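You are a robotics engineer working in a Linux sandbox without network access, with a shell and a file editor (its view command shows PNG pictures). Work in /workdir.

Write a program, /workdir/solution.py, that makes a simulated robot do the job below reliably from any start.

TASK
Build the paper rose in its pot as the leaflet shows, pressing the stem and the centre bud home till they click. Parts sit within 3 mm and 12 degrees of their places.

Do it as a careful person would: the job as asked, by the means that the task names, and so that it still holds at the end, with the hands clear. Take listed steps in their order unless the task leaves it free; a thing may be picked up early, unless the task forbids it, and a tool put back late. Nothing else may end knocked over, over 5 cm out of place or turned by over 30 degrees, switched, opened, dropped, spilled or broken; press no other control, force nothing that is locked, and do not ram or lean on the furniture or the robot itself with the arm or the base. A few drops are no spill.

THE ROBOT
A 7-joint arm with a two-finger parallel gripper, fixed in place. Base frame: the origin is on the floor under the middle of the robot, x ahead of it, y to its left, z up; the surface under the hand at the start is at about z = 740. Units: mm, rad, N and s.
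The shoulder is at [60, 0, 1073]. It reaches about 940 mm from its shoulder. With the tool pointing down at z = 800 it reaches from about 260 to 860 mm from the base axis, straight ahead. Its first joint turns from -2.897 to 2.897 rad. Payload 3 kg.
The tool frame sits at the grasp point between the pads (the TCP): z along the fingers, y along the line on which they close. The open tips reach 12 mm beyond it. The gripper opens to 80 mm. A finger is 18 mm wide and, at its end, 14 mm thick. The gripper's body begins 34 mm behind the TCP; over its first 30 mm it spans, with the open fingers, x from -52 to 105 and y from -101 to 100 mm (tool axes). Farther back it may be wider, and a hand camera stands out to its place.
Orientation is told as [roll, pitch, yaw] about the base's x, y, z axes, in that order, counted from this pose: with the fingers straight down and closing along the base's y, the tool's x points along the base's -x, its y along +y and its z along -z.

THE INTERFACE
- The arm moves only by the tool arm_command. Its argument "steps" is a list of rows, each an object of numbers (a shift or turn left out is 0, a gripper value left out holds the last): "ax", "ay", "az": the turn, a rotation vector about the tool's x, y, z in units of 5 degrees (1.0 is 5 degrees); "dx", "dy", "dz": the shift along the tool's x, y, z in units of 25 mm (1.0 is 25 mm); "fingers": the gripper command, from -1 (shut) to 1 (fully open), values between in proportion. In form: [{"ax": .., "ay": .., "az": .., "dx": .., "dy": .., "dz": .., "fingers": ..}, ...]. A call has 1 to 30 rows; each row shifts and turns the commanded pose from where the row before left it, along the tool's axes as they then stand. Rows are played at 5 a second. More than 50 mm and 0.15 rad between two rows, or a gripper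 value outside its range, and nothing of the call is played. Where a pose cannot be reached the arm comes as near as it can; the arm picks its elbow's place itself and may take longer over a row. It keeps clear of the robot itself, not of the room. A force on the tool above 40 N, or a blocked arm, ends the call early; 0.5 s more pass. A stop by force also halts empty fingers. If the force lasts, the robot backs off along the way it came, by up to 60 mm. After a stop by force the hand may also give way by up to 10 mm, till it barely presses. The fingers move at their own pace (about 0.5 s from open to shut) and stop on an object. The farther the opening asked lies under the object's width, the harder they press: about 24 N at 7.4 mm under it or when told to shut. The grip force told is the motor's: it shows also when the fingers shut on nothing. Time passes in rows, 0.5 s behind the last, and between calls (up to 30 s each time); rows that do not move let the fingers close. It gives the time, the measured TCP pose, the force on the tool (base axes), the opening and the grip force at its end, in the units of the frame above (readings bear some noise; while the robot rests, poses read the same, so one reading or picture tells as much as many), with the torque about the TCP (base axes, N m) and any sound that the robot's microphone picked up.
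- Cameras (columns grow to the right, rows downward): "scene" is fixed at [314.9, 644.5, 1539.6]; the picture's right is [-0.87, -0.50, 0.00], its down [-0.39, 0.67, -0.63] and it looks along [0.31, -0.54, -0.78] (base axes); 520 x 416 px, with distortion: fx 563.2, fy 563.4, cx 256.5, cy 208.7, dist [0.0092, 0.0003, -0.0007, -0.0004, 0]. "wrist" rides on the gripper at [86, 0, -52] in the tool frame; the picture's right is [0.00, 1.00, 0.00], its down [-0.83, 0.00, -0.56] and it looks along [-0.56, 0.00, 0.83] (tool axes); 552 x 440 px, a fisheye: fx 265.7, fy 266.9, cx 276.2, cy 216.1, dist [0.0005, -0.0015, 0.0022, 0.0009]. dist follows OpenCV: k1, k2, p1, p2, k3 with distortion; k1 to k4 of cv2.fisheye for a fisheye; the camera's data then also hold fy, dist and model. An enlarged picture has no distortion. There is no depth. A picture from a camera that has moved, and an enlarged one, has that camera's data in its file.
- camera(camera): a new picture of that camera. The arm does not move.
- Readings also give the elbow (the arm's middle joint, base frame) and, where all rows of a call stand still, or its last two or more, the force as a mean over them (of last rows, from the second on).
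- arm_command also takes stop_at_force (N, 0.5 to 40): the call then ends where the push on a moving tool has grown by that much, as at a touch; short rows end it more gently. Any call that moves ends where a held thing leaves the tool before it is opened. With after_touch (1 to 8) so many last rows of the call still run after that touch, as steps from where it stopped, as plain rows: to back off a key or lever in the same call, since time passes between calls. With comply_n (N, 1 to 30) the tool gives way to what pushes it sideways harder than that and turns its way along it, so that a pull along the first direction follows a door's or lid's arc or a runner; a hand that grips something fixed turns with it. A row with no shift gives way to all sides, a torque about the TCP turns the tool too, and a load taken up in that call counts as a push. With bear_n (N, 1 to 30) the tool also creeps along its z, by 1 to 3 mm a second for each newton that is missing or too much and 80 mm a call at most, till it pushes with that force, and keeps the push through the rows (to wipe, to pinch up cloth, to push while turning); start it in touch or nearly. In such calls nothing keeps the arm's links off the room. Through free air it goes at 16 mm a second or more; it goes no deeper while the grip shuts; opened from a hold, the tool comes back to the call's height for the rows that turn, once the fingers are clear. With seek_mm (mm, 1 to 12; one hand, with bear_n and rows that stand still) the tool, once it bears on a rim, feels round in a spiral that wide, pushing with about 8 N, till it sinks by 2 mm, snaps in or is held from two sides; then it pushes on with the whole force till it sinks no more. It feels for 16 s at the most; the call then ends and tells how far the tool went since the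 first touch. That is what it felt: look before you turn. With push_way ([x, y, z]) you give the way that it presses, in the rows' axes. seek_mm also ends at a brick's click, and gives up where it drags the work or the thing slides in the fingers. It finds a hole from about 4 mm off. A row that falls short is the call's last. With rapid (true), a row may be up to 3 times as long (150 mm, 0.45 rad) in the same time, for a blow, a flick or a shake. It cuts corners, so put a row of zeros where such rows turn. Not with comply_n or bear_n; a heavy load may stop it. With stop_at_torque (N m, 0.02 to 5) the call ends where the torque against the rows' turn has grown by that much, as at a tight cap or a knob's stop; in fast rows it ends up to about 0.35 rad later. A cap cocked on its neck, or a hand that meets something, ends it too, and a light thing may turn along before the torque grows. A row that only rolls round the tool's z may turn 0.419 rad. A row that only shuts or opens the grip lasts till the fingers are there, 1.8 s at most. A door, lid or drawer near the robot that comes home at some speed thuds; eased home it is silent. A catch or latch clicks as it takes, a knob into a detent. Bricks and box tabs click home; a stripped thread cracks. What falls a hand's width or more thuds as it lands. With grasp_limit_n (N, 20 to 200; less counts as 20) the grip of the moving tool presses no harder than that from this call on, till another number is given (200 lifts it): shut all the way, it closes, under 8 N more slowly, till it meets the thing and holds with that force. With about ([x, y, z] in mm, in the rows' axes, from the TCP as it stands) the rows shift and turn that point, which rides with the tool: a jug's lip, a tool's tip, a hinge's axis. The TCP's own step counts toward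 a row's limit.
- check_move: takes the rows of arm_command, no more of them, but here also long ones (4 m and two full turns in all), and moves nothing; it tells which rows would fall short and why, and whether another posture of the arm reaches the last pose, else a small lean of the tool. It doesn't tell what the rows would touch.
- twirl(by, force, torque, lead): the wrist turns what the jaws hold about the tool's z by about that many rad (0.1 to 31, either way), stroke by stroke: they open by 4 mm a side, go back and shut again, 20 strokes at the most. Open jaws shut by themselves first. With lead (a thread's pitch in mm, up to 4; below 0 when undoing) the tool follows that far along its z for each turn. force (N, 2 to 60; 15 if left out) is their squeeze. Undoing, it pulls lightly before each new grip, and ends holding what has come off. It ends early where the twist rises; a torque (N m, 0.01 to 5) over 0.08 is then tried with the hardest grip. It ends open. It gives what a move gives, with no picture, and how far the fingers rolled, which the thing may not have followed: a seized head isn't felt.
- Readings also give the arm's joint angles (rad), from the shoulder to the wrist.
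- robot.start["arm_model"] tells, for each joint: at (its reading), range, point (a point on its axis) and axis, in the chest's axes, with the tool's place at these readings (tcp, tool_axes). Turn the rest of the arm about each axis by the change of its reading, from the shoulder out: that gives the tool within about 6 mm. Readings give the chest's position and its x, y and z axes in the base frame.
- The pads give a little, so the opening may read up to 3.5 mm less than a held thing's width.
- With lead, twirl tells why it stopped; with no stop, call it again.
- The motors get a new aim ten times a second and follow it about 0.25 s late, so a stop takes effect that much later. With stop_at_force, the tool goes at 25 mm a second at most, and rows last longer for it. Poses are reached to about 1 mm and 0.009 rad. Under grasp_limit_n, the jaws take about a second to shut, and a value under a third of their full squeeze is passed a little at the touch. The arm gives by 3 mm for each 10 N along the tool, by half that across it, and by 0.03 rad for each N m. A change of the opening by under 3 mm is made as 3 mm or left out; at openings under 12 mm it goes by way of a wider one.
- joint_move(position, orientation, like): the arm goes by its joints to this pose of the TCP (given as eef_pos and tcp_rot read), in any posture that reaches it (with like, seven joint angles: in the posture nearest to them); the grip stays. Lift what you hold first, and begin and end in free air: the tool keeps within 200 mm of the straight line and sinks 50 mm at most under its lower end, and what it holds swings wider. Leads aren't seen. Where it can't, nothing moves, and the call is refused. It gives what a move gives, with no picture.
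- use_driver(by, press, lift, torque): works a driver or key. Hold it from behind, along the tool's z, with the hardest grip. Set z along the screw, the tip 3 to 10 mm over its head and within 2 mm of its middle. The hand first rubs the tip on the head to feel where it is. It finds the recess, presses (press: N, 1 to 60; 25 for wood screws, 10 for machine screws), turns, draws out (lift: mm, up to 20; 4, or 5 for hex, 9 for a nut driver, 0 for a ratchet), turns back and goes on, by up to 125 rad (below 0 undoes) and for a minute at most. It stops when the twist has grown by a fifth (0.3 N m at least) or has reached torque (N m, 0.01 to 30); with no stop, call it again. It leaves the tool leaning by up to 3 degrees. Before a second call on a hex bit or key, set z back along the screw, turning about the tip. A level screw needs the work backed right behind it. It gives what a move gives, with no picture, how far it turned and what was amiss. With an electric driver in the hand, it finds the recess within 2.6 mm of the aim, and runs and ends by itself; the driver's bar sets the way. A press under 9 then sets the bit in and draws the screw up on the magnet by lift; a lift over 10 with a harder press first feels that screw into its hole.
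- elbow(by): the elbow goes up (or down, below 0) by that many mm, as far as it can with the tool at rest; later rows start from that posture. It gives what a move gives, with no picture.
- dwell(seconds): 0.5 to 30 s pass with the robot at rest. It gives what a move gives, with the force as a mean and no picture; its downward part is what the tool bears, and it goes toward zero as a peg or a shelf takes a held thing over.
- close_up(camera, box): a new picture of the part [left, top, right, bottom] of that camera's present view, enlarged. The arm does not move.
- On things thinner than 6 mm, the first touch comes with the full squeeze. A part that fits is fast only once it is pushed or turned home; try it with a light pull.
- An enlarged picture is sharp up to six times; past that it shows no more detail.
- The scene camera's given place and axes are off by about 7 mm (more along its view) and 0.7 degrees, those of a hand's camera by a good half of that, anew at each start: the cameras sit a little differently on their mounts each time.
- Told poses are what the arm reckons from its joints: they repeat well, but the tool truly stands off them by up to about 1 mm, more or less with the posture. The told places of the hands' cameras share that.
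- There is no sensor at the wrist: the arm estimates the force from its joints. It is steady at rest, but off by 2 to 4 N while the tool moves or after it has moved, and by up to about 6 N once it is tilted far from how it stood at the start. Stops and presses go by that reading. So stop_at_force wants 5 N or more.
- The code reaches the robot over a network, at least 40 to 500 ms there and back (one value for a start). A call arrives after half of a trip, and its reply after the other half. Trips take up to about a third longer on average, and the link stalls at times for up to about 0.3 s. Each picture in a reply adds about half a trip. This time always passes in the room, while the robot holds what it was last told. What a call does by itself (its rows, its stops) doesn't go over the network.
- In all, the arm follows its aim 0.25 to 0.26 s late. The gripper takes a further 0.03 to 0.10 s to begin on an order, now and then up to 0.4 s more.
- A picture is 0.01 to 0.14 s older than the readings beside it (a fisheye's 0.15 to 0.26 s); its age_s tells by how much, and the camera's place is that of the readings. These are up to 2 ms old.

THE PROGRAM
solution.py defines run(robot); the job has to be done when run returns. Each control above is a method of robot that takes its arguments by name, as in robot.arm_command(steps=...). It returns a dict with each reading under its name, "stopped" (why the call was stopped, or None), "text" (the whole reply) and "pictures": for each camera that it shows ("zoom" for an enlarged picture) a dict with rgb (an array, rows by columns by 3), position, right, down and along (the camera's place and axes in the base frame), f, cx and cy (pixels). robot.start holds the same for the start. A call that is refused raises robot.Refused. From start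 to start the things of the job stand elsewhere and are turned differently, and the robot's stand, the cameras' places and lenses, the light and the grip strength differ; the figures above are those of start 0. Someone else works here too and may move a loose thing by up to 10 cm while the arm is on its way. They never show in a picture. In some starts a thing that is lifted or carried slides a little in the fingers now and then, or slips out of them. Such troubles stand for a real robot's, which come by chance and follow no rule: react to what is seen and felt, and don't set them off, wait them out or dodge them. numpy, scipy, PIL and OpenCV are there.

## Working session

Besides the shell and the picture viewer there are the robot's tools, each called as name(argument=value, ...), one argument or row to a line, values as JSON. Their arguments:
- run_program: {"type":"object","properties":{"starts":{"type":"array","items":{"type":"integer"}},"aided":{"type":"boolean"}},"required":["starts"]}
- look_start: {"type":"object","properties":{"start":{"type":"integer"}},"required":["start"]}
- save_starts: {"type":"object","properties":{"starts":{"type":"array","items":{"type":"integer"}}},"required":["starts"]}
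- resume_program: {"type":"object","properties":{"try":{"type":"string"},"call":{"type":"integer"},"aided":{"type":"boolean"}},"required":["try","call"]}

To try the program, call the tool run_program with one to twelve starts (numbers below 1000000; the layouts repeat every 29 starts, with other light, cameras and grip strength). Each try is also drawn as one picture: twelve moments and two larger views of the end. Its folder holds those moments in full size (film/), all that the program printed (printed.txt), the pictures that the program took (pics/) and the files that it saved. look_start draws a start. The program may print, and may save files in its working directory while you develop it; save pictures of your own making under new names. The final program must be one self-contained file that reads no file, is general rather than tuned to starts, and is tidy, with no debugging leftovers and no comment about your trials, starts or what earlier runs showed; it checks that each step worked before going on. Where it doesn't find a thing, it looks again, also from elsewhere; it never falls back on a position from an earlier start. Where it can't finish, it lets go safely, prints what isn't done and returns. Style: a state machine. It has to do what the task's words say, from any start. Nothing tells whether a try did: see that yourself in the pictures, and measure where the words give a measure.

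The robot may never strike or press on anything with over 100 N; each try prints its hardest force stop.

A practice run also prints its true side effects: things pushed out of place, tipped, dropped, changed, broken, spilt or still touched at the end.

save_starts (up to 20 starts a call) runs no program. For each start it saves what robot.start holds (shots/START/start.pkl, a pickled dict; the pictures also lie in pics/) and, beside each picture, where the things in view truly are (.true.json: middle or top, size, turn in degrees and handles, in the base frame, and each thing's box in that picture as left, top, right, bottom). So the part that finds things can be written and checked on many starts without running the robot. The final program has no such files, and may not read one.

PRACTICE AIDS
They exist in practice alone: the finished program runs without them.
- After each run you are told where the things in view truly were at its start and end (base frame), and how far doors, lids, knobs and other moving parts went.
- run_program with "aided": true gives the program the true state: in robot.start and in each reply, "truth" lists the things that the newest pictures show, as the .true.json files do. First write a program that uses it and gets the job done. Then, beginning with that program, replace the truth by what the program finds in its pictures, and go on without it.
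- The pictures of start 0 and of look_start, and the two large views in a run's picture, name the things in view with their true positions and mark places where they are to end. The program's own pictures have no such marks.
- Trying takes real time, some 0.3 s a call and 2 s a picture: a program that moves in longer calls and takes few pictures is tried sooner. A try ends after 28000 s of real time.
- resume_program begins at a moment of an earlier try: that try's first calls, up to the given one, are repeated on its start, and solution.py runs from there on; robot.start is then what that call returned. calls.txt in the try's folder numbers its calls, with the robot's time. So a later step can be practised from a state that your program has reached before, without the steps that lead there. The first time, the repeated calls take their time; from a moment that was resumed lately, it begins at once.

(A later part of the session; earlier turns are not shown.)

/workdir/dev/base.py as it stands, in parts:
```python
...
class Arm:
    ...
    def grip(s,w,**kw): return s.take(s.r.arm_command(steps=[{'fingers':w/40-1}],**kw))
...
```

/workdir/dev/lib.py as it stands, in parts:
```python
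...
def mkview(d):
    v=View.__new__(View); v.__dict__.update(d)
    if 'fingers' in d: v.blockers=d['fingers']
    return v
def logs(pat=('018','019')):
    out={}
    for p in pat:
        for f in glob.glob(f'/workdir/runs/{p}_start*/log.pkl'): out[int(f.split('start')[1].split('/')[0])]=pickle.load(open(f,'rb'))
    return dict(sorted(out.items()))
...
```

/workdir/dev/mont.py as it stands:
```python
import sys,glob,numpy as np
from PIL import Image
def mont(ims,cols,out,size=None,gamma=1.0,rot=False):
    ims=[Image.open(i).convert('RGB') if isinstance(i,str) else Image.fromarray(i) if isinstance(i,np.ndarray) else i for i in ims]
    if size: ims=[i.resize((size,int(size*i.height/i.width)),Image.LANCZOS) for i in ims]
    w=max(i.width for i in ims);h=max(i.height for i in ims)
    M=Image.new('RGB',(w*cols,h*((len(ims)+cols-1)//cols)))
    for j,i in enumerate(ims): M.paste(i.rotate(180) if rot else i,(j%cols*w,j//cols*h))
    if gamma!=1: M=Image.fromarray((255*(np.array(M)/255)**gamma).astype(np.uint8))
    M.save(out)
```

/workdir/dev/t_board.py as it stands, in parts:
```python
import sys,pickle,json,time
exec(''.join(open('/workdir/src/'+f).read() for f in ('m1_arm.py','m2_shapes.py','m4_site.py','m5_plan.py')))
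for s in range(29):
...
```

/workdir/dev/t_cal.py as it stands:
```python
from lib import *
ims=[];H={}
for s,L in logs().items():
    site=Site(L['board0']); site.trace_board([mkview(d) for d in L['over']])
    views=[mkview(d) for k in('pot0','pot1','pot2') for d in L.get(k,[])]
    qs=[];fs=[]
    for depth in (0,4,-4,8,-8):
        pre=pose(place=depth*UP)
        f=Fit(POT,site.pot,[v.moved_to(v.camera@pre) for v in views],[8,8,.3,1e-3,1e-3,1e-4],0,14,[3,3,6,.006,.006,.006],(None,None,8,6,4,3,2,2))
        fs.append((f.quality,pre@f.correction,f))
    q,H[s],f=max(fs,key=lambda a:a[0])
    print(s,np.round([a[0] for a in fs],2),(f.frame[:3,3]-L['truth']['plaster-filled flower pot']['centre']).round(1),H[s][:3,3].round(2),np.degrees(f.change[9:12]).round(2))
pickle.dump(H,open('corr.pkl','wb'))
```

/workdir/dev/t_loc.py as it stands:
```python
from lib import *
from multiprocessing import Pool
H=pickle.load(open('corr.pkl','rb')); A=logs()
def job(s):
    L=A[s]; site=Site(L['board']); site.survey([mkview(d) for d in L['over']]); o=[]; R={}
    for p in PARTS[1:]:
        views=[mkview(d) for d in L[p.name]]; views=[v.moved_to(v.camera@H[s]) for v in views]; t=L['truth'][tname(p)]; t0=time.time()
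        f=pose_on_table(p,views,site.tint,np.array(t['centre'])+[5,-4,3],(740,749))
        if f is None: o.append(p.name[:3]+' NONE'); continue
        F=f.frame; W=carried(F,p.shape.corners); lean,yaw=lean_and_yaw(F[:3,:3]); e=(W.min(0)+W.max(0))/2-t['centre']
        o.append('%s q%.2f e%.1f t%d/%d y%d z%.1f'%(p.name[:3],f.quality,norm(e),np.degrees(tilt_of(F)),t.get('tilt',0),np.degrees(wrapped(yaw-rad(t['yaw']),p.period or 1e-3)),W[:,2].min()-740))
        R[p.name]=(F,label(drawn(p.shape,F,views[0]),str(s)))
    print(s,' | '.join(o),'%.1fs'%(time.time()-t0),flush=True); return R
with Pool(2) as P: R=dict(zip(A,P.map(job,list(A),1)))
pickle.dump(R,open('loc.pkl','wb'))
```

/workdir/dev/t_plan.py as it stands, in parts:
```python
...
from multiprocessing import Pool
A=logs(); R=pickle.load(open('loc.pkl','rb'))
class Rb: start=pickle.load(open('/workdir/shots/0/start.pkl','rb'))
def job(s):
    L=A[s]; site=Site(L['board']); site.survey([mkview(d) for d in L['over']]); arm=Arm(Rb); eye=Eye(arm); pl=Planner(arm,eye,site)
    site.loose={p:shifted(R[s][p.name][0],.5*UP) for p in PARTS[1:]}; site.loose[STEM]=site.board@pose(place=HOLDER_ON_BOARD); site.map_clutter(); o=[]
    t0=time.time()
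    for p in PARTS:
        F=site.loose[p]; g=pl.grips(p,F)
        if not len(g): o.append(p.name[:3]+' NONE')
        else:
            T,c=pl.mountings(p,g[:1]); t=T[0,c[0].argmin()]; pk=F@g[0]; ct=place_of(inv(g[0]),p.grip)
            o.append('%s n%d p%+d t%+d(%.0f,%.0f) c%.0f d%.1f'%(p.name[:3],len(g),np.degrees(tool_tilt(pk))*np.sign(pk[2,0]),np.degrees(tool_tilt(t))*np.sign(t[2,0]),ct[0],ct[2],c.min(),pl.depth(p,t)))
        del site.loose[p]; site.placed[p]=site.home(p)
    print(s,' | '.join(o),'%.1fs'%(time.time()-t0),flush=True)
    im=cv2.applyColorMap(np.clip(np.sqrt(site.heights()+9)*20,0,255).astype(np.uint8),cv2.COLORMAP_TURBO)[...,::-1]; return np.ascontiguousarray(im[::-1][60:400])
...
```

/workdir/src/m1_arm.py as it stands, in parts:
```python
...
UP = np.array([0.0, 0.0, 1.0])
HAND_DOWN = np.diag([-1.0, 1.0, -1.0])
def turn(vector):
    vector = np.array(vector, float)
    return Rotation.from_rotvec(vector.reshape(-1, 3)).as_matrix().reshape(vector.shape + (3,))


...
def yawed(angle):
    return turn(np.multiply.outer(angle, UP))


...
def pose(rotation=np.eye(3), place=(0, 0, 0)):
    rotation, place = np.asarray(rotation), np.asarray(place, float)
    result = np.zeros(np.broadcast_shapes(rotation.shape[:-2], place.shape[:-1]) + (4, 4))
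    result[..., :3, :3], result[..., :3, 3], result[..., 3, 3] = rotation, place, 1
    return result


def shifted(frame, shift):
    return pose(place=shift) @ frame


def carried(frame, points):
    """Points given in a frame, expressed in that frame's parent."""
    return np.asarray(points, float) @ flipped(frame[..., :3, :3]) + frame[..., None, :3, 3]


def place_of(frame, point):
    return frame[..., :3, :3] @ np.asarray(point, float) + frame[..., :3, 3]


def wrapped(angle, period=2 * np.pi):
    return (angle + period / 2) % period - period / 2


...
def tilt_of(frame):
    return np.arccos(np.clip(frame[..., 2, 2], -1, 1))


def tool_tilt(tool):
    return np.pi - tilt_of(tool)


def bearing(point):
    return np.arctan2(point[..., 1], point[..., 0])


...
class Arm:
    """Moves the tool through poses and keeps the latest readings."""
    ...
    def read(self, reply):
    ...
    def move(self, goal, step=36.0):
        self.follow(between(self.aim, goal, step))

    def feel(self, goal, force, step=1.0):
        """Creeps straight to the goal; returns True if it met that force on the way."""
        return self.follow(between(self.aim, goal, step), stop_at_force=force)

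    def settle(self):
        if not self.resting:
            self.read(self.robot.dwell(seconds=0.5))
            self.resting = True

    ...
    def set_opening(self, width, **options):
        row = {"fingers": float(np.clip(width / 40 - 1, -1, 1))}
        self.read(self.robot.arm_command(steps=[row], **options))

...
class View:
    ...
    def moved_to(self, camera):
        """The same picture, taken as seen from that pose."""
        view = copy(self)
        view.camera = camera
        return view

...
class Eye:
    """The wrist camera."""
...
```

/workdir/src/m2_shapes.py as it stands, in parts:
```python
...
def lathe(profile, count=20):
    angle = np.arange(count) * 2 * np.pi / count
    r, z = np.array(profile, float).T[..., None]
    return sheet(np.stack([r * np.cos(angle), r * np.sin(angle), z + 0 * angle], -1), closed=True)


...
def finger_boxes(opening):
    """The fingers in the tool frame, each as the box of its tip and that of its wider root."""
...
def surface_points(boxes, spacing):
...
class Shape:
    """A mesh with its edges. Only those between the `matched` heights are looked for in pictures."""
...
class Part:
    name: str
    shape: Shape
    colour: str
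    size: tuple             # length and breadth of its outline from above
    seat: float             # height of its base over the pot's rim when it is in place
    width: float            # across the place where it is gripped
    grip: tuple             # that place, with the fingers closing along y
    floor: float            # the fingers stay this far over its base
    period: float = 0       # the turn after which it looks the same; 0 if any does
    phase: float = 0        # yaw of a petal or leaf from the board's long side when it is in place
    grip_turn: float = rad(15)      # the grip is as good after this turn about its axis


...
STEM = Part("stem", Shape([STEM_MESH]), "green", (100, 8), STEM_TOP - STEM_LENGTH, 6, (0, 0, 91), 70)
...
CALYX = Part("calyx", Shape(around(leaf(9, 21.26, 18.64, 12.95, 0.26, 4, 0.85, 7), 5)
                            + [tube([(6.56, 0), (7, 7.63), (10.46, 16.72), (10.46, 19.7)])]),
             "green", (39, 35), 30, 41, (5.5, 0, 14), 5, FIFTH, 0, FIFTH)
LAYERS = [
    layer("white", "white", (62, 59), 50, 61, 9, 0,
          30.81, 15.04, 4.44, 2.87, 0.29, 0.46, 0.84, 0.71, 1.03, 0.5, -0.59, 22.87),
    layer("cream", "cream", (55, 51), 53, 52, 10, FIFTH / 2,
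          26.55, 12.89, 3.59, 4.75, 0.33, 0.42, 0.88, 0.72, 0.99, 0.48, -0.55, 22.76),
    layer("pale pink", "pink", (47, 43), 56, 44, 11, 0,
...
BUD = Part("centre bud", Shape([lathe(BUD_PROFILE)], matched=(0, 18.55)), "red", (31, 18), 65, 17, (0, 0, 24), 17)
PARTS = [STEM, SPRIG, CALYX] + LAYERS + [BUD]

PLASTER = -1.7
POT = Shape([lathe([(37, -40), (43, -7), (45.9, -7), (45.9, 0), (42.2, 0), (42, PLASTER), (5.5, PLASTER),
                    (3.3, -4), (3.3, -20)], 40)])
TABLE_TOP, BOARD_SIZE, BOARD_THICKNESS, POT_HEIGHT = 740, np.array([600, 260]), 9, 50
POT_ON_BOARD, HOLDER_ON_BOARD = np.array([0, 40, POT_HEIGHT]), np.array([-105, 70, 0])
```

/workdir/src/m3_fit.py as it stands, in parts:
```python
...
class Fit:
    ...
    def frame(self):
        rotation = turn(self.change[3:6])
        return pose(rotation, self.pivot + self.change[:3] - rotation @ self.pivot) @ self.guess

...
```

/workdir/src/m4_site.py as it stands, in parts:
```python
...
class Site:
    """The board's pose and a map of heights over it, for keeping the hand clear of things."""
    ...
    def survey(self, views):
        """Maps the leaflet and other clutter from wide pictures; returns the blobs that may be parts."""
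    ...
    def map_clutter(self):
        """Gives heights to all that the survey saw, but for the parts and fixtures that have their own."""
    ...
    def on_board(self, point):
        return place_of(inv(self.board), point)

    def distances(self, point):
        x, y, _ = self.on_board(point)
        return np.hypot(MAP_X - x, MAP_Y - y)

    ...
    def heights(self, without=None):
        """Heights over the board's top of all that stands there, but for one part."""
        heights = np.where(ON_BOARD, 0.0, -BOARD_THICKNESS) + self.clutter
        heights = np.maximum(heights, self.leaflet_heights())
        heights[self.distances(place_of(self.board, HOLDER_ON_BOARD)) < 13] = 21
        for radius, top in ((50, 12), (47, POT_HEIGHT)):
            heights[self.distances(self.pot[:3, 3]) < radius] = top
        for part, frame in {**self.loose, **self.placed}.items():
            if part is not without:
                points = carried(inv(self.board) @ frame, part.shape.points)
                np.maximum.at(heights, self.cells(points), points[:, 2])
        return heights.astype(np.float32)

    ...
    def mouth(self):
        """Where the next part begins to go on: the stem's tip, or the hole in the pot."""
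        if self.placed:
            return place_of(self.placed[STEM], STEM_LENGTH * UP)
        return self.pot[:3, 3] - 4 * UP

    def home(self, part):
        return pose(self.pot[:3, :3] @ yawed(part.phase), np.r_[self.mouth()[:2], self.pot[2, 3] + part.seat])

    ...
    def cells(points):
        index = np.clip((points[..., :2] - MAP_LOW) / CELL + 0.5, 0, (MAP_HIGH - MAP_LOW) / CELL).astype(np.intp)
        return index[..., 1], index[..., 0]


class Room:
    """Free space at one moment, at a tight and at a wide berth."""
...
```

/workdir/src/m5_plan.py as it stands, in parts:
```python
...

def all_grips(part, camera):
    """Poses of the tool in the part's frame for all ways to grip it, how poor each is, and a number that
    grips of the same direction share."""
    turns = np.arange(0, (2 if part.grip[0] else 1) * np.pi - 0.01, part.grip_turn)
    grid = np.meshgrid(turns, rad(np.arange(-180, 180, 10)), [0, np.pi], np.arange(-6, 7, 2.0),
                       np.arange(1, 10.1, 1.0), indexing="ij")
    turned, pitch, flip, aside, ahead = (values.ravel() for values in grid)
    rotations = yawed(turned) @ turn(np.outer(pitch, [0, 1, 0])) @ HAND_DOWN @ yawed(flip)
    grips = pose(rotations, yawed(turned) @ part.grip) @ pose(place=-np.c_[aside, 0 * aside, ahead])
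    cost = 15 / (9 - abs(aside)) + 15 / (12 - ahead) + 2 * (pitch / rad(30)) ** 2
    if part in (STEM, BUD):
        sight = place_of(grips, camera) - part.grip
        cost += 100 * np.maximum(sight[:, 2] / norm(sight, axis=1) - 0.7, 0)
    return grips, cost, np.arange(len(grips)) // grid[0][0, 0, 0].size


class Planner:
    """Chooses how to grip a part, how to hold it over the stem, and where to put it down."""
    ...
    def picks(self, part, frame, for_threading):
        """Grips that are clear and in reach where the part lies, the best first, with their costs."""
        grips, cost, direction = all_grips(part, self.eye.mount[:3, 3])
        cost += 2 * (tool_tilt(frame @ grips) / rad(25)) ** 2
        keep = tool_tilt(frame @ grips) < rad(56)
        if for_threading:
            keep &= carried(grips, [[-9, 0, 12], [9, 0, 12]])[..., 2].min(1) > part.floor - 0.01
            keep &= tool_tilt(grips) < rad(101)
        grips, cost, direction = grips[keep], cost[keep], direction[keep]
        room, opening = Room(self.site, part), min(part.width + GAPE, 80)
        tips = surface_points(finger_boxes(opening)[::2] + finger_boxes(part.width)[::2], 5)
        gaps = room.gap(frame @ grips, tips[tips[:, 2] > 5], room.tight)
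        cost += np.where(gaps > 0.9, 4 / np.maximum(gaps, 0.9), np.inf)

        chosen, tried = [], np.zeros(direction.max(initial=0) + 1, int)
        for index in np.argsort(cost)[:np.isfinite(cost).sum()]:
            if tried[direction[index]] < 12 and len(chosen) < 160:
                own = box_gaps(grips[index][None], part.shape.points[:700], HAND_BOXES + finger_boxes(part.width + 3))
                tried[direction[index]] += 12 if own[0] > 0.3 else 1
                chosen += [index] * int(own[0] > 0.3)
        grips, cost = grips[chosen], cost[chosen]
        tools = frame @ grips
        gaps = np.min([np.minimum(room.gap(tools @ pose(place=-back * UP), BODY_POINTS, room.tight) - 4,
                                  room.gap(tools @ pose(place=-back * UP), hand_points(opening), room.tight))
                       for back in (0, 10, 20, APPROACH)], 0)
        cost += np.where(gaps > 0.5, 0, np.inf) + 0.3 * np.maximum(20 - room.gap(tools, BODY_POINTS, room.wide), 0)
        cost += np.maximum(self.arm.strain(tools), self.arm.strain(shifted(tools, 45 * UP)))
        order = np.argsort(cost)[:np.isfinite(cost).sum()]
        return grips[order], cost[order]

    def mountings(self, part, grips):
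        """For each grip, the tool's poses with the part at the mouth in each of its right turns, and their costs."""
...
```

```bash
cd /workdir/src; cat > ../dev/ed.py <<'EOF'
def sub(p,a,b):
    p='/workdir/src/'+p; s=open(p).read(); assert s.count(a)==1,(p,a,s.count(a)); open(p,'w').write(s.replace(a,b))
EOF
cd ../dev; python - <<'EOF'
from ed import sub
sub('m2_shapes.py','''POT = Shape([lathe([(37, -40), (43, -7), (45.9, -7), (45.9, 0), (42.2, 0), (42, PLASTER), (5.5, PLASTER),
                    (3.3, -4), (3.3, -20)], 40)])''','''POT = Shape([lathe([(37, -40), (43, -6.4), (45.9, -6.4), (45.9, 0.6), (42.2, 0.6), (42, -1.1), (5.5, -1.1), (3.3, -3.4),
                    (3.3, -20)], 40)])''')
sub('m2_shapes.py','PLASTER = -1.7\n','')
open('/workdir/src/m2_shapes.py','a').write("PEGS_ON_BOARD = [(-205, 58, 0), (125, 58, 0), (225, 58, 0), (-215, -50, 0), (-115, -50, 0), (30, -70, 0),\n                 (125, -50, 0), (225, -50, 0)]\n")
sub('m4_site.py','''        for radius, top in ((50, 12), (47, POT_HEIGHT)):''','''        for peg in PEGS_ON_BOARD:
            heights[self.distances(place_of(self.board, peg)) < 3.5] = 8
        for radius, top in ((50, 12), (47, POT_HEIGHT)):''')
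sub('m4_site.py',"self.pot[:3, 3] - 4 * UP","self.pot[:3, 3] - 3 * UP")
sub('m2_shapes.py',"    grip_turn: float = rad(15)      # the grip is as good after this turn about its axis\n","    grip_turn: float = 0    # the turn after which the grip is as good; 0 if any is\n")
sub('m5_plan.py','''def all_grips(part, camera):''','''def all_grips(part, frame, camera):''')
sub('m5_plan.py','''    turns = np.arange(0, (2 if part.grip[0] else 1) * np.pi - 0.01, part.grip_turn)
''','''    level = bearing(frame[2]) if tilt_of(frame) > 0.2 else 0
    turns = np.arange(0, (2 if part is CALYX else 1) * np.pi - 0.01, part.grip_turn or rad(15))
    turns = turns + level if not part.grip_turn else np.r_[turns, level] if part in LAYERS else turns
''')
sub('m5_plan.py','''    if part in (STEM, BUD):
        sight''','''    if part.grip_turn:
        cost += 25 * abs(wrapped(turned, part.grip_turn))
    if part in (STEM, BUD):
        sight''')
sub('m5_plan.py',"all_grips(part, self.eye","all_grips(part, frame, self.eye")
EOF
python t_cal.py >/dev/null; export OMP_NUM_THREADS=1 OPENBLAS_NUM_THREADS=1; python t_loc.py | cut -c1-250 | head -3
sed -i 's/site.survey(\[mkview(d) for d in L\[.over.\]\])/site.survey([mkview(d).moved_to(d["camera"]@H[s]) for d in L["over"]])/; s/shifted(R\[s\]\[p.name\]\[0\],.5\*UP)/R[s][p.name][0]/; s/^A=logs();/H=pickle.load(open("corr.pkl","rb")); A=logs();/' t_plan.py; python t_plan.py | awk -F'|' '{print $1 "|" $2 "|" $6 "|" $8 "|" $9}'
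```

```text
0 lea q0.97 e0.7 t0/0 y0 z8.4 | cal q0.96 e3.7 t0/0 y0 z-0.4 | whi q0.77 e0.3 t0/0 y0 z8.3 | cre q0.82 e0.8 t0/0 y-35 z8.8 | pal q0.83 e0.5 t0/0 y0 z8.9 | dee q0.82 e0.6 t0/0 y-35 z9.1 | red q0.85 e0.9 t0/0 y0 z9.3 | cen q0.92 e1.3 t88/89 y0 z8.0 0.8
1 lea q0.93 e1.3 t0/0 y0 z8.3 | cal q0.95 e3.8 t0/0 y0 z8.5 | whi q0.77 e1.2 t0/0 y0 z8.8 | cre q0.77 e1.4 t0/0 y-34 z0.2 | pal q0.83 e1.2 t0/0 y0 z9.0 | dee q0.81 e1.1 t0/0 y35 z9.3 | red q0.84 e0.9 t0/0 y0 z0.2 | cen q0.87 e1.1 t0/0 y0 z8.2 0.6s
2 lea q0.95 e2.2 t0/0 y0 z8.0 | cal q0.95 e2.1 t0/0 y0 z8.3 | whi q0.70 e2.2 t0/0 y0 z8.5 | cre q0.72 e2.5 t1/0 y35 z8.2 | pal q0.77 e2.2 t0/0 y-1 z8.9 | dee q0.78 e2.6 t0/0 y-35 z8.9 | red q0.79 e2.2 t0/0 y0 z8.5 | cen q0.86 e1.9 t86/89 y0 z8.4 0.6s
1 ste n50 p+0 t+0(0,1) c0 d19.0 | lea n50 p+9 t+9(0,5) c0 d63.5 | pal n49 p+0 t+0(0,2) c1 d8.0 | red n50 p+0 t+0(0,5) c0 d5.0 | cen n49 p+0 t+0(0,5) c0 d4.5 7.9s
0 ste n50 p+0 t+0(0,1) c0 d19.0 | lea n50 p+0 t+0(0,4) c0 d62.5 | pal n40 p+0 t+0(0,4) c0 d10.0 | red n12 p+19 t+20(0,8) c0 d5.5 | cen NONE 8.5s
2 ste n50 p-9 t-9(0,1) c0 d19.0 | lea n50 p+0 t+0(0,4) c0 d62.5 | pal n50 p+0 t+0(0,2) c0 d8.0 | red n48 p+0 t+0(0,5) c0 d5.0 | cen NONE 6.9s
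4 ste n50 p+0 t+0(0,1) c0 d19.0 | lea n50 p+0 t+0(0,4) c0 d62.5 | pal n50 p+0 t+0(0,2) c0 d8.0 | red n50 p+0 t+0(0,5) c0 d5.0 | cen n2 p+33 t+119(0,10) cinf d0.0 7.5s
5 ste n50 p+0 t+0(0,1) c0 d19.0 | lea n50 p+0 t+0(0,4) c0 d62.5 | pal n50 p+0 t+0(0,2) c0 d8.0 | red n19 p-9 t-9(0,7) c1 d5.5 | cen n1 p-3 t-89(2,7) c10 d4.5 6.2s
8 ste n50 p+0 t+0(0,1) c0 d19.0 | lea n11 p-20 t-20(0,6) c0 d66.5 | pal n50 p+0 t+0(0,2) c0 d8.0 | red n22 p-12 t+49(-4,8) c3 d7.0 | cen n2 p+1 t+89(4,8) c9 d0.0 5.8s
10 ste n50 p+0 t+0(0,1) c0 d19.0 | lea n2 p-10 t+99(-4,9) cinf d38.5 | pal n50 p+0 t+0(0,2) c0 d8.0 | red n50 p+9 t+9(-0,7) c0 d5.5 | cen NONE 5.8s
11 ste n50 p+0 t+0(0,1) c0 d19.0 | lea n50 p+0 t+0(0,4) c0 d62.5 | pal n1 p+10 t+9(-0,4) c1 d10.5 | red n7 p+10 t+9(0,7) c0 d5.5 | cen n2 p+46 t-39(-4,8) c2 d0.5 5.9s
12 ste n50 p-9 t-9(0,1) c0 d19.0 | lea n3 p-29 t-29(2,6) c2 d69.5 | pal n50 p+0 t+0(0,2) c0 d8.0 | red n50 p+0 t+0(0,5) c0 d5.0 | cen n4 p+32 t+119(-4,8) cinf d0.0 6.6s
16 ste n50 p-9 t-9(0,1) c0 d19.0 | lea n50 p+0 t+0(0,4) c0 d62.5 | pal n50 p+0 t+0(0,2) c0 d8.0 | red n50 p+0 t+0(0,5) c0 d5.0 | cen n1 p-3 t-89(2,7) c10 d4.5 6.5s
18 ste n50 p+0 t+0(0,1) c0 d19.0 | lea n37 p+9 t+9(0,6) c1 d65.0 | pal n50 p+0 t+0(0,2) c0 d8.0 | red n50 p+0 t+0(0,5) c0 d5.0 | cen NONE 5.7s
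19 ste n50 p+0 t+0(0,1) c0 d19.0 | lea n50 p+0 t+0(0,4) c0 d62.5 | pal n50 p+0 t+0(0,2) c0 d8.0 | red n16 p-2 t-59(4,7) c2 d5.5 | cen n3 p-12 t-99(-0,8) cinf d0.0 5.4s
28 ste n50 p-9 t-9(0,1) c0 d19.0 | lea NONE | pal n1 p+0 t+0(0,2) c0 d8.0 | red n50 p+0 t+0(0,5) c0 d5.0 | cen NONE 5.0s
26 ste n25 p-20 t-20(0,1) c0 d19.0 | lea n46 p-10 t-9(-0,5) c0 d63.5 | pal n50 p-10 t-9(0,4) c0 d10.5 | red n50 p-9 t-9(0,7) c0 d7.5 | cen n5 p+17 t-70(4,10) c3 d5.5 5.7s
```

```bash
cd /workdir/dev; cat > t_plan2.py <<'EOF'
from lib import *
H=pickle.load(open("corr.pkl","rb")); A=logs(); R=pickle.load(open('loc.pkl','rb'))
class Rb: start=pickle.load(open('/workdir/shots/0/start.pkl','rb'))
s=int(sys.argv[1]); part=PARTS[int(sys.argv[2])]
L=A[s]; site=Site(L['board']); site.survey([mkview(d).moved_to(d["camera"]@H[s]) for d in L["over"]]); arm=Arm(Rb); eye=Eye(arm); pl=Planner(arm,eye,site)
site.loose={p:R[s][p.name][0] for p in PARTS[1:]}; site.loose[STEM]=site.board@pose(place=HOLDER_ON_BOARD); site.map_clutter()
for p in PARTS[:PARTS.index(part)]: del site.loose[p]; site.placed[p]=site.home(p)
F=site.loose[part]; print(F.round(2), site.on_board(F[:3,3]))
room=Room(site,part); c=site.cells(site.on_board(place_of(F,part.shape.middle))); print(room.bare[c[0]-20:c[0]+21:2,c[1]-20:c[1]+21:2].round().astype(int))
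def tr(fr,ev,arg):
    if fr.f_code.co_name!='picks': return
    def ln(fr,ev,arg):
        v=fr.f_locals
        if 'cost' in v: 
            t=(len(v['cost']),int(np.isfinite(v['cost']).sum()))
            if t!=tr.last: print(fr.f_lineno,t); tr.last=t
        return ln
    return ln
tr.last=0
sys.settrace(tr); g,c=pl.picks(part,F,True); sys.settrace(None)
T,cm=pl.mountings(part,g[:50]) if len(g) else (0,0)
for i,(a,b) in enumerate(zip(g[:14],c)): print(np.degrees([tool_tilt(F@a)*np.sign((F@a)[2,0]),tool_tilt(a)*np.sign(a[2,0])]).round(),round(b,1),cm[i].min().round(1))
EOF
python t_plan2.py 0 8; grep -n "" ../src/m5_plan.py | sed -n 155,192p | cut -c1-100
```

```text
[[  0.15   0.28  -0.95 583.72]
 [  0.37   0.88   0.31 171.43]
 [  0.92  -0.39   0.03 755.92]
 [  0.     0.     0.     1.  ]] [ 18.57134254 -33.27952268   6.91593916]
[[ 0  0  0  0  0  0  0  0  0  0  0  0  0  0  0  0  0  0  0  0  0]
 [ 0  0  0  0  0  0  0  0  0  0  0  0  0  0  0  0  0  0  0  0  0]
 [ 0  0  0  0  0  0  0  0  0  0  0  0  0  0  0  0  0  0  0  0  0]
 [ 0  0  0  0  0  0  0  0  0  0  0  0  0  0  0  0  0  0  0  0  0]
 [ 0  0  0  0  0  0  0  0  0  0  0  0  0  0  8  0  0  0  0  0  0]
 [ 0  0  0  0  0  0  0  0  0  0  0  0  0  0  8  0  0  0  0  0  0]
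 [ 0  0  0  0  0  0  0  0  0  0  0  0  0  0  0  0  0  0  0  0  0]
 [ 0  0  0  0  0  0  0  0  0  0  0  0  0  0  0  0  0  0  0  0  0]
 [ 0  0  0  0  0  0  0  0  0  0  0  0  0  0  0  0  0  0  0  0  0]
 [ 0  0  0  0  0  0  0  0  0  0  0  0  0  0  0  0  0  0  0  0  0]
 [ 0  0  0  0  0  0  0  0  0  0  0  0  0  0  0  0  0  0  0  0  0]
 [ 0  0  0  0  0  0  0  0  0  0  0  0  0  0  0  0  0  0  0  0  0]
 [ 0  0  0  0  0  0  0  0  0  0  0  0  0  0  0  0  0  0  0  0  0]
 [ 0  0  0  0  0  0  0  0  0  0  0  0  0  0  0  0  0  0  0  0  0]
 [ 0  0  0  0  0  0  0  0  0  0  0  0  0  0  0  0  0  0  0  0  0]
 [ 0  0  0  0  0  0  0  0  0  0  0  0  0  0  0  0  0  0  0  0  0]
 [ 0  0  0  0  0  0  0  0  0  0  0  0  0  0  0  0  0  0  0  0  0]
 [ 0  0  0  0  0  0  0  0  0  0  0  0  0  0  0  0  0  0  0  0  0]
 [ 0  0  0  0  0  0  0  0  0  0  0  0  0  0  0  0  0  0  0  0  0]
 [ 0  0  0  0  0  0  0  0  0  0  0  0  0  0  0  0  0  0  0  0  0]
 [ 0  0  0  0 12 12 12 12 12 12  0  0  0  0  0  0  0  0  0  0  0]]
159 (60480, 60480)
165 (1738, 1738)
170 (1738, 0)
177 (0, 0)
155:
156:    def picks(self, part, frame, for_threading):
157:        """Grips that are clear and in reach where the part lies, the best first, with their cos
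158:        grips, cost, direction = all_grips(part, frame, self.eye.mount[:3, 3])
159:        cost += 2 * (tool_tilt(frame @ grips) / rad(25)) ** 2
160:        keep = tool_tilt(frame @ grips) < rad(56)
161:        if for_threading:
162:            keep &= carried(grips, [[-9, 0, 12], [9, 0, 12]])[..., 2].min(1) > part.floor - 0.01
163:            keep &= tool_tilt(grips) < rad(101)
164:        grips, cost, direction = grips[keep], cost[keep], direction[keep]
165:        room, opening = Room(self.site, part), min(part.width + GAPE, 80)
166:        tips = surface_points(finger_boxes(opening)[::2] + finger_boxes(part.width)[::2], 5)
167:        gaps = room.gap(frame @ grips, tips[tips[:, 2] > 5], room.tight)
168:        cost += np.where(gaps > 0.9, 4 / np.maximum(gaps, 0.9), np.inf)
169:
170:        chosen, tried = [], np.zeros(direction.max(initial=0) + 1, int)
171:        for index in np.argsort(cost)[:np.isfinite(cost).sum()]:
172:            if tried[direction[index]] < 12 and len(chosen) < 160:
173:                own = box_gaps(grips[index][None], part.shape.points[:700], HAND_BOXES + finger_
174:                tried[direction[index]] += 12 if own[0] > 0.3 else 1
175:                chosen += [index] * int(own[0] > 0.3)
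176:        grips, cost = grips[chosen], cost[chosen]
177:        tools = frame @ grips
178:        gaps = np.min([np.minimum(room.gap(tools @ pose(place=-back * UP), BODY_POINTS, room.tig
179:                                  room.gap(tools @ pose(place=-back * UP), hand_points(opening),
180:                       for back in (0, 10, 20, APPROACH)], 0)
181:        cost += np.where(gaps > 0.5, 0, np.inf) + 0.3 * np.maximum(20 - room.gap(tools, BODY_POI
182:        cost += np.maximum(self.arm.strain(tools), self.arm.strain(shifted(tools, 45 * UP)))
183:        order = np.argsort(cost)[:np.isfinite(cost).sum()]
184:        return grips[order], cost[order]
185:
186:    def mountings(self, part, grips):
187:        """For each grip, the tool's poses with the part at the mouth in each of its right turns
188:        yaws = part.phase + np.arange(0, 2 * np.pi - 0.01, part.period or rad(20))
189:        tools = pose(self.site.pot[:3, :3] @ yawed(yaws), self.site.mouth()) @ grips[:, None]
190:        flat, room = tools.reshape(-1, 4, 4), Room(self.site, STEM)
191:        low = shifted(flat, -(22 if part is STEM else 8) * UP)
192:        cost = np.where(room.gap(low, BODY_POINTS, room.tight) > 5, 0, np.inf)
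```

```bash
cd /workdir/dev; cat e6.py e7.py; cut -c1-100 ../runs/016_start0/printed.txt ../runs/017_start0/printed.txt | grep -v '^\[' | head -40; python - <<'EOF'
from lib import *
st=pickle.load(open('/workdir/shots/0/start.pkl','rb')); print(np.round(st['arm_model']['range'],2).tolist())
L=logs()[5]; mont([L['fingers80'][0]['rgb'],L['fingers20'][0]['rgb']],2,'../pics/a.png',gamma=.6)
EOF
```

```text
def run(robot):
    A=Arm(robot)
    print(robot.start['text'])
    r=robot.check_move(steps=[{'dx':-10},{'dx':-10},{'dx':-5,'ay':4},{'az':40}]); print(r)
    r=robot.check_move(steps=[{'dx':-4,'dz':8},{'ax':12},{'ax':6}]); print(r)
    r=robot.check_move(steps=[{'dx':-4,'dz':8},{'ay':-8},{'ay':-4}]); print(r)
    r=robot.check_move(steps=[{'az':-30}]); print(r)
    r=robot.check_move(steps=[{'az':30}]); print(r)
    r=robot.arm_command(steps=[{'dx':-1},{},{}]); print(r)
    for k in range(3):
        r=robot.close_up(camera='wrist',box=[200,200,400,400]); z=r['pictures']['zoom']; print({k:v for k,v in r.items() if k not in('pictures','truth')},z['position'],z['along'])
    r=robot.dwell(seconds=1); print(r)
    r=robot.camera(camera='wrist'); z=r['pictures']['wrist'];print({k:v for k,v in r.items() if k not in('pictures','truth')},z['position'],z['along'])
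def run(robot):
    A=Arm(robot); rng=np.random.default_rng(0)
    def rep(tag):
        z=robot.close_up(camera='wrist',box=[236,280,316,360])['pictures']['zoom']
        print(tag,'cmd-read',(A.cp-A.p).round(2),'cam',(A.R.T@(z['position']-A.p)).round(2),(A.R.T@z['along']).round(4),'camcmd',(A.cR.T@(z['position']-A.cp)).round(2),(A.cR.T@z['along']).round(4))
    p0=A.p.copy()+[100,0,-100]; R0_=A.R.copy()
    for k in range(8):
        A.go(p0+rng.normal(size=3)*40,R0_ if k<4 else R0_@Rot.from_rotvec(rng.normal(size=3)*[.1,.1,.6]).as_matrix()); rep('moved ')
        A.take(robot.dwell(seconds=0.5)); rep('dwell ')
        A.take(robot.arm_command(steps=[{},{},{}])); rep('idle  ')
t: 0.0
eef_pos: [406.2, 100.1, 1085.5]
tcp_rot: [0.0, 0.002, 0.0]
force: [0.0, 0.0, 0.0]
moment: [0.0, 0.0, 0.0]
width: 80.1
grip_force: 0.1
joint angles: [0.271, -0.599, 0.009, 2.608, 0.005, 1.134, 0.276]
elbow: [-46.0, -29.0, 1381.1]
chest position: [0.0, 0.0, 1073.0]
chest axes: [[1.0, 0.0, 0.0], [0.0, 1.0, 0.0], [0.0, 0.0, 1.0]]
{'stopped': None, 'text': 'would fall short: row 2, 3, 4 (row 2: the arm is stretched; short by 80.0
{'stopped': None, 'text': 'every row is in reach', 'every row is in reach': '', 'truth': [{'name': '
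{'stopped': None, 'text': 'every row is in reach', 'every row is in reach': '', 'truth': [{'name': '
{'stopped': None, 'text': 'every row is in reach', 'every row is in reach': '', 'truth': [{'name': '
{'stopped': None, 'text': 'every row is in reach', 'every row is in reach': '', 'truth': [{'name': '
{'stopped': None, 'text': "t: 1.7\neef_pos: [431.7, 100.0, 1085.5]\ntcp_rot: [0.0, 0.002, 0.0]\nforc
{'stopped': None, 'text': '2.13 times; it has an f, cx and cy of its own', '2.13 times; it has an f,
{'stopped': None, 'text': '2.13 times; it has an f, cx and cy of its own', '2.13 times; it has an f,
{'stopped': None, 'text': '2.13 times; it has an f, cx and cy of its own', '2.13 times; it has an f,
{'stopped': None, 'text': 't: 3.8\neef_pos: [431.7, 99.9, 1085.5]\ntcp_rot: [0.0, 0.002, 0.0]\nforce
{'stopped': None, 'text': 'taken', 'taken': ''} [ 346.1   99.9 1136.9] [ 5.607e-01  4.000e-04 -8.280
moved  cmd-read [-0.37 -0.08  0.02] cam [ 8.606e+01 -1.000e-02 -5.097e+01] [-5.628e-01 -3.000e-04  8
dwell  cmd-read [ 0.03 -0.18 -0.08] cam [ 85.6   -0.1  -51.23] [-5.625e-01  4.000e-04  8.268e-01] ca
idle   cmd-read [ 0.03 -0.18 -0.08] cam [ 85.6   -0.1  -51.23] [-5.624e-01  4.000e-04  8.269e-01] ca
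moved  cmd-read [-0.   -0.33 -0.34] cam [ 85.7   -0.3  -51.23] [-0.5624  0.0011  0.8269] camcmd [ 8.
dwell  cmd-read [ 0.1  -0.23 -0.24] cam [ 85.7   -0.3  -51.13] [-5.624e-01  4.000e-04  8.269e-01] ca
idle   cmd-read [ 0.1  -0.23 -0.14] cam [ 85.7   -0.3  -51.23] [-5.624e-01  4.000e-04  8.269e-01] ca
moved  cmd-read [-0.34 -0.12 -0.25] cam [ 85.8   -0.5  -50.66] [-0.5624  0.0011  0.8269] camcmd [ 85
dwell  cmd-read [-0.24 -0.02 -0.05] cam [ 85.6   -0.2  -51.33] [-5.624e-01  3.000e-04  8.269e-01] ca
idle   cmd-read [-0.24 -0.02 -0.05] cam [ 85.6   -0.2  -51.33] [-5.623e-01  3.000e-04  8.270e-01] ca
moved  cmd-read [ 0.38 -0.53  0.55] cam [ 85.6  -0.1 -51.7] [-5.624e-01 -3.000e-04  8.269e-01] camcm
dwell  cmd-read [-0.12 -0.63  0.45] cam [ 85.9   -0.2  -51.63] [-5.623e-01  8.000e-04  8.270e-01] ca
idle   cmd-read [-0.12 -0.63  0.45] cam [ 85.9   -0.2  -51.63] [-5.624e-01  8.000e-04  8.269e-01] ca
moved  cmd-read [ 0.1  -0.25  0.06] cam [ 85.55  -0.65 -51.06] [-0.5621  0.0021  0.8271] camcmd [ 85
dwell  cmd-read [-0.1  -0.25 -0.04] cam [ 85.92  -0.31 -51.18] [-5.629e-01  2.000e-04  8.265e-01] ca
idle   cmd-read [-0.1  -0.25 -0.04] cam [ 85.92  -0.31 -51.18] [-5.629e-01  2.000e-04  8.265e-01] ca
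moved  cmd-read [-0.73 -0.4  -0.54] cam [ 85.95   0.13 -50.86] [-0.5623  0.001   0.8269] camcmd [ 85
dwell  cmd-read [-0.23 -0.5  -0.34] cam [ 8.583e+01  4.000e-02 -5.120e+01] [-5.621e-01  6.000e-04  8
idle   cmd-read [-0.23 -0.5  -0.34] cam [ 8.583e+01  4.000e-02 -5.120e+01] [-5.620e-01  6.000e-04  8
[[-2.86, 2.86], [-1.73, 1.73], [-2.86, 2.86], [0.1, 3.04], [-2.86, 2.86], [-0.58, 3.12], [-3.65, 2.08]]
```

View /workdir/pics/a.png

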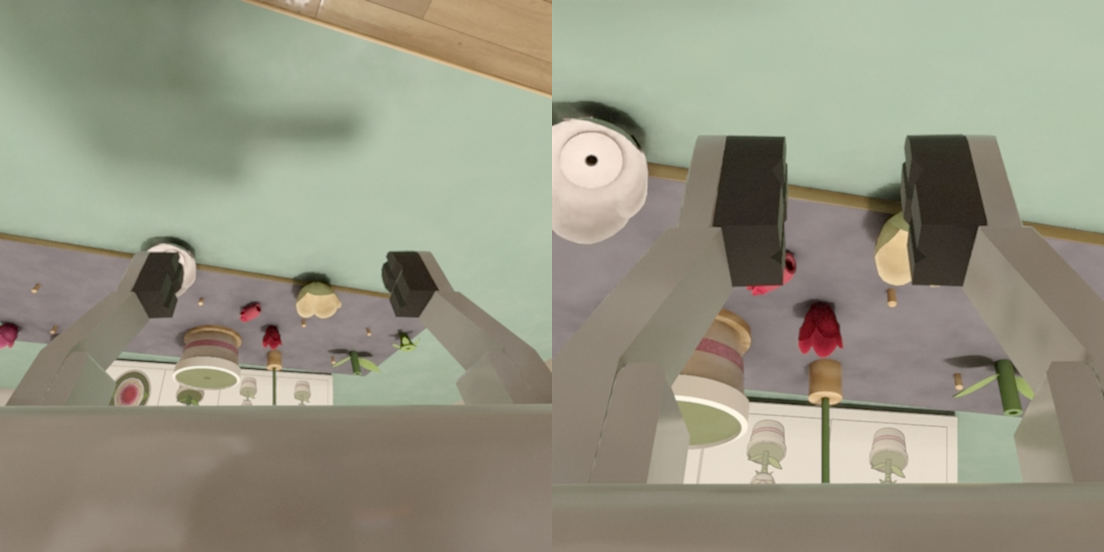

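```bash
cd /workdir; cat > dev/e8.py <<'EOF'


def run(robot):
    arm=Arm(robot); arm.set_opening(24)
    for pitch,roll in [(0,0),(15,0),(30,0),(45,0),(-15,0),(-28,0),(0,10)]:
        R=yawed(rad(90))@turn([rad(roll),0,0])@turn([0,rad(pitch),0])@HAND_DOWN
        arm.move(pose(R,[400,0,800])); arm.move(pose(R,[400,0,762])); arm.settle()
        hit=arm.feel(pose(R,[400,0,742]),6); arm.settle()
        low=carried(arm.tool,surface_points(finger_boxes(24),20))[:,2].min()
        print(pitch,roll,'cam up' if R[2,0]>0 else 'cam down',hit,arm.tool[2,3].round(1),'box low',low.round(1),arm.joints.round(1))
        arm.move(shifted(arm.aim,40*UP))
EOF
cat src/m1_arm.py src/m2_shapes.py dev/e8.py > solution.py
```

```text
(no output)
```

run_program(
  starts=[10],
  aided=true,
)

```text
start 10: the program ran to its end; ended at 59 s after 43 calls; force stops 0; side effects: none; picture: runs/020_start10/film.png
truly, at the start (base frame, mm): leaf sprig middle [460.0, 247.0, 752.0], turned -105.0 degrees; green calyx middle [577.0, 305.0, 759.0], turned 157.0 degrees; white petal layer middle [722.0, -173.0, 760.0], turned 152.0 degrees; cream petal layer middle [506.0, 132.0, 760.0], turned 116.0 degrees; pale pink petal layer middle [681.0, -81.0, 760.0], turned -132.0 degrees; deep pink petal layer middle [611.0, 180.0, 760.0], turned 151.0 degrees; red petal layer middle [403.0, -158.0, 751.0], turned 92.0 degrees; rose stem middle [687.0, 195.0, 798.0], turned -90.0 degrees; centre bud middle [578.0, 27.0, 757.0], turned 126.0 degrees; plaster-filled flower pot middle [657.0, 90.0, 774.0], turned -90.0 degrees; rose project board middle [617.0, 90.0, 754.0], turned -90.0 degrees; rose leaflet middle [868.0, 135.0, 873.0], turned -88.0 degrees
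truly, at the end (base frame, mm): leaf sprig middle [460.0, 247.0, 752.0], turned -105.0 degrees; green calyx middle [577.0, 305.0, 759.0], turned 157.0 degrees; white petal layer middle [722.0, -173.0, 760.0], turned 152.0 degrees; cream petal layer middle [506.0, 132.0, 760.0], turned 116.0 degrees; pale pink petal layer middle [681.0, -81.0, 760.0], turned -132.0 degrees; deep pink petal layer middle [611.0, 180.0, 760.0], turned 151.0 degrees; rose stem middle [687.0, 195.0, 798.0], turned -90.0 degrees; centre bud middle [578.0, 27.0, 757.0], turned 126.0 degrees; rose project board middle [617.0, 90.0, 754.0], turned -90.0 degrees; plaster-filled flower pot middle [657.0, 90.0, 774.0], turned -90.0 degrees
0 0 cam down True 752.6 box low 740.5 [ 0.   0.3  0.   2.8  0.2 -0.  -1.7]
15 0 cam up True 754.3 box low 740.3 [ 0.7  0.4 -0.6  2.8 -0.6  0.1 -0.9]
30 0 cam up True 755.1 box low 740.2 [ 0.9  0.4 -0.7  2.7 -0.9  0.3 -0.5]
45 0 cam up True 755.2 box low 740.3 [ 1.   0.5 -0.7  2.6 -0.9  0.6 -0.4]
-15 0 cam down True 754.3 box low 740.4 [-0.3  0.3  0.4  2.7  1.   0.2 -2.6]
-28 0 cam down True 755.5 box low 740.6 [-0.4  0.3  0.3  2.7  1.1  0.4 -2.8]
0 10 cam down True 756.8 box low 740.4 [-0.   0.3  0.   2.8 -0.   0.3 -1.5]
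```

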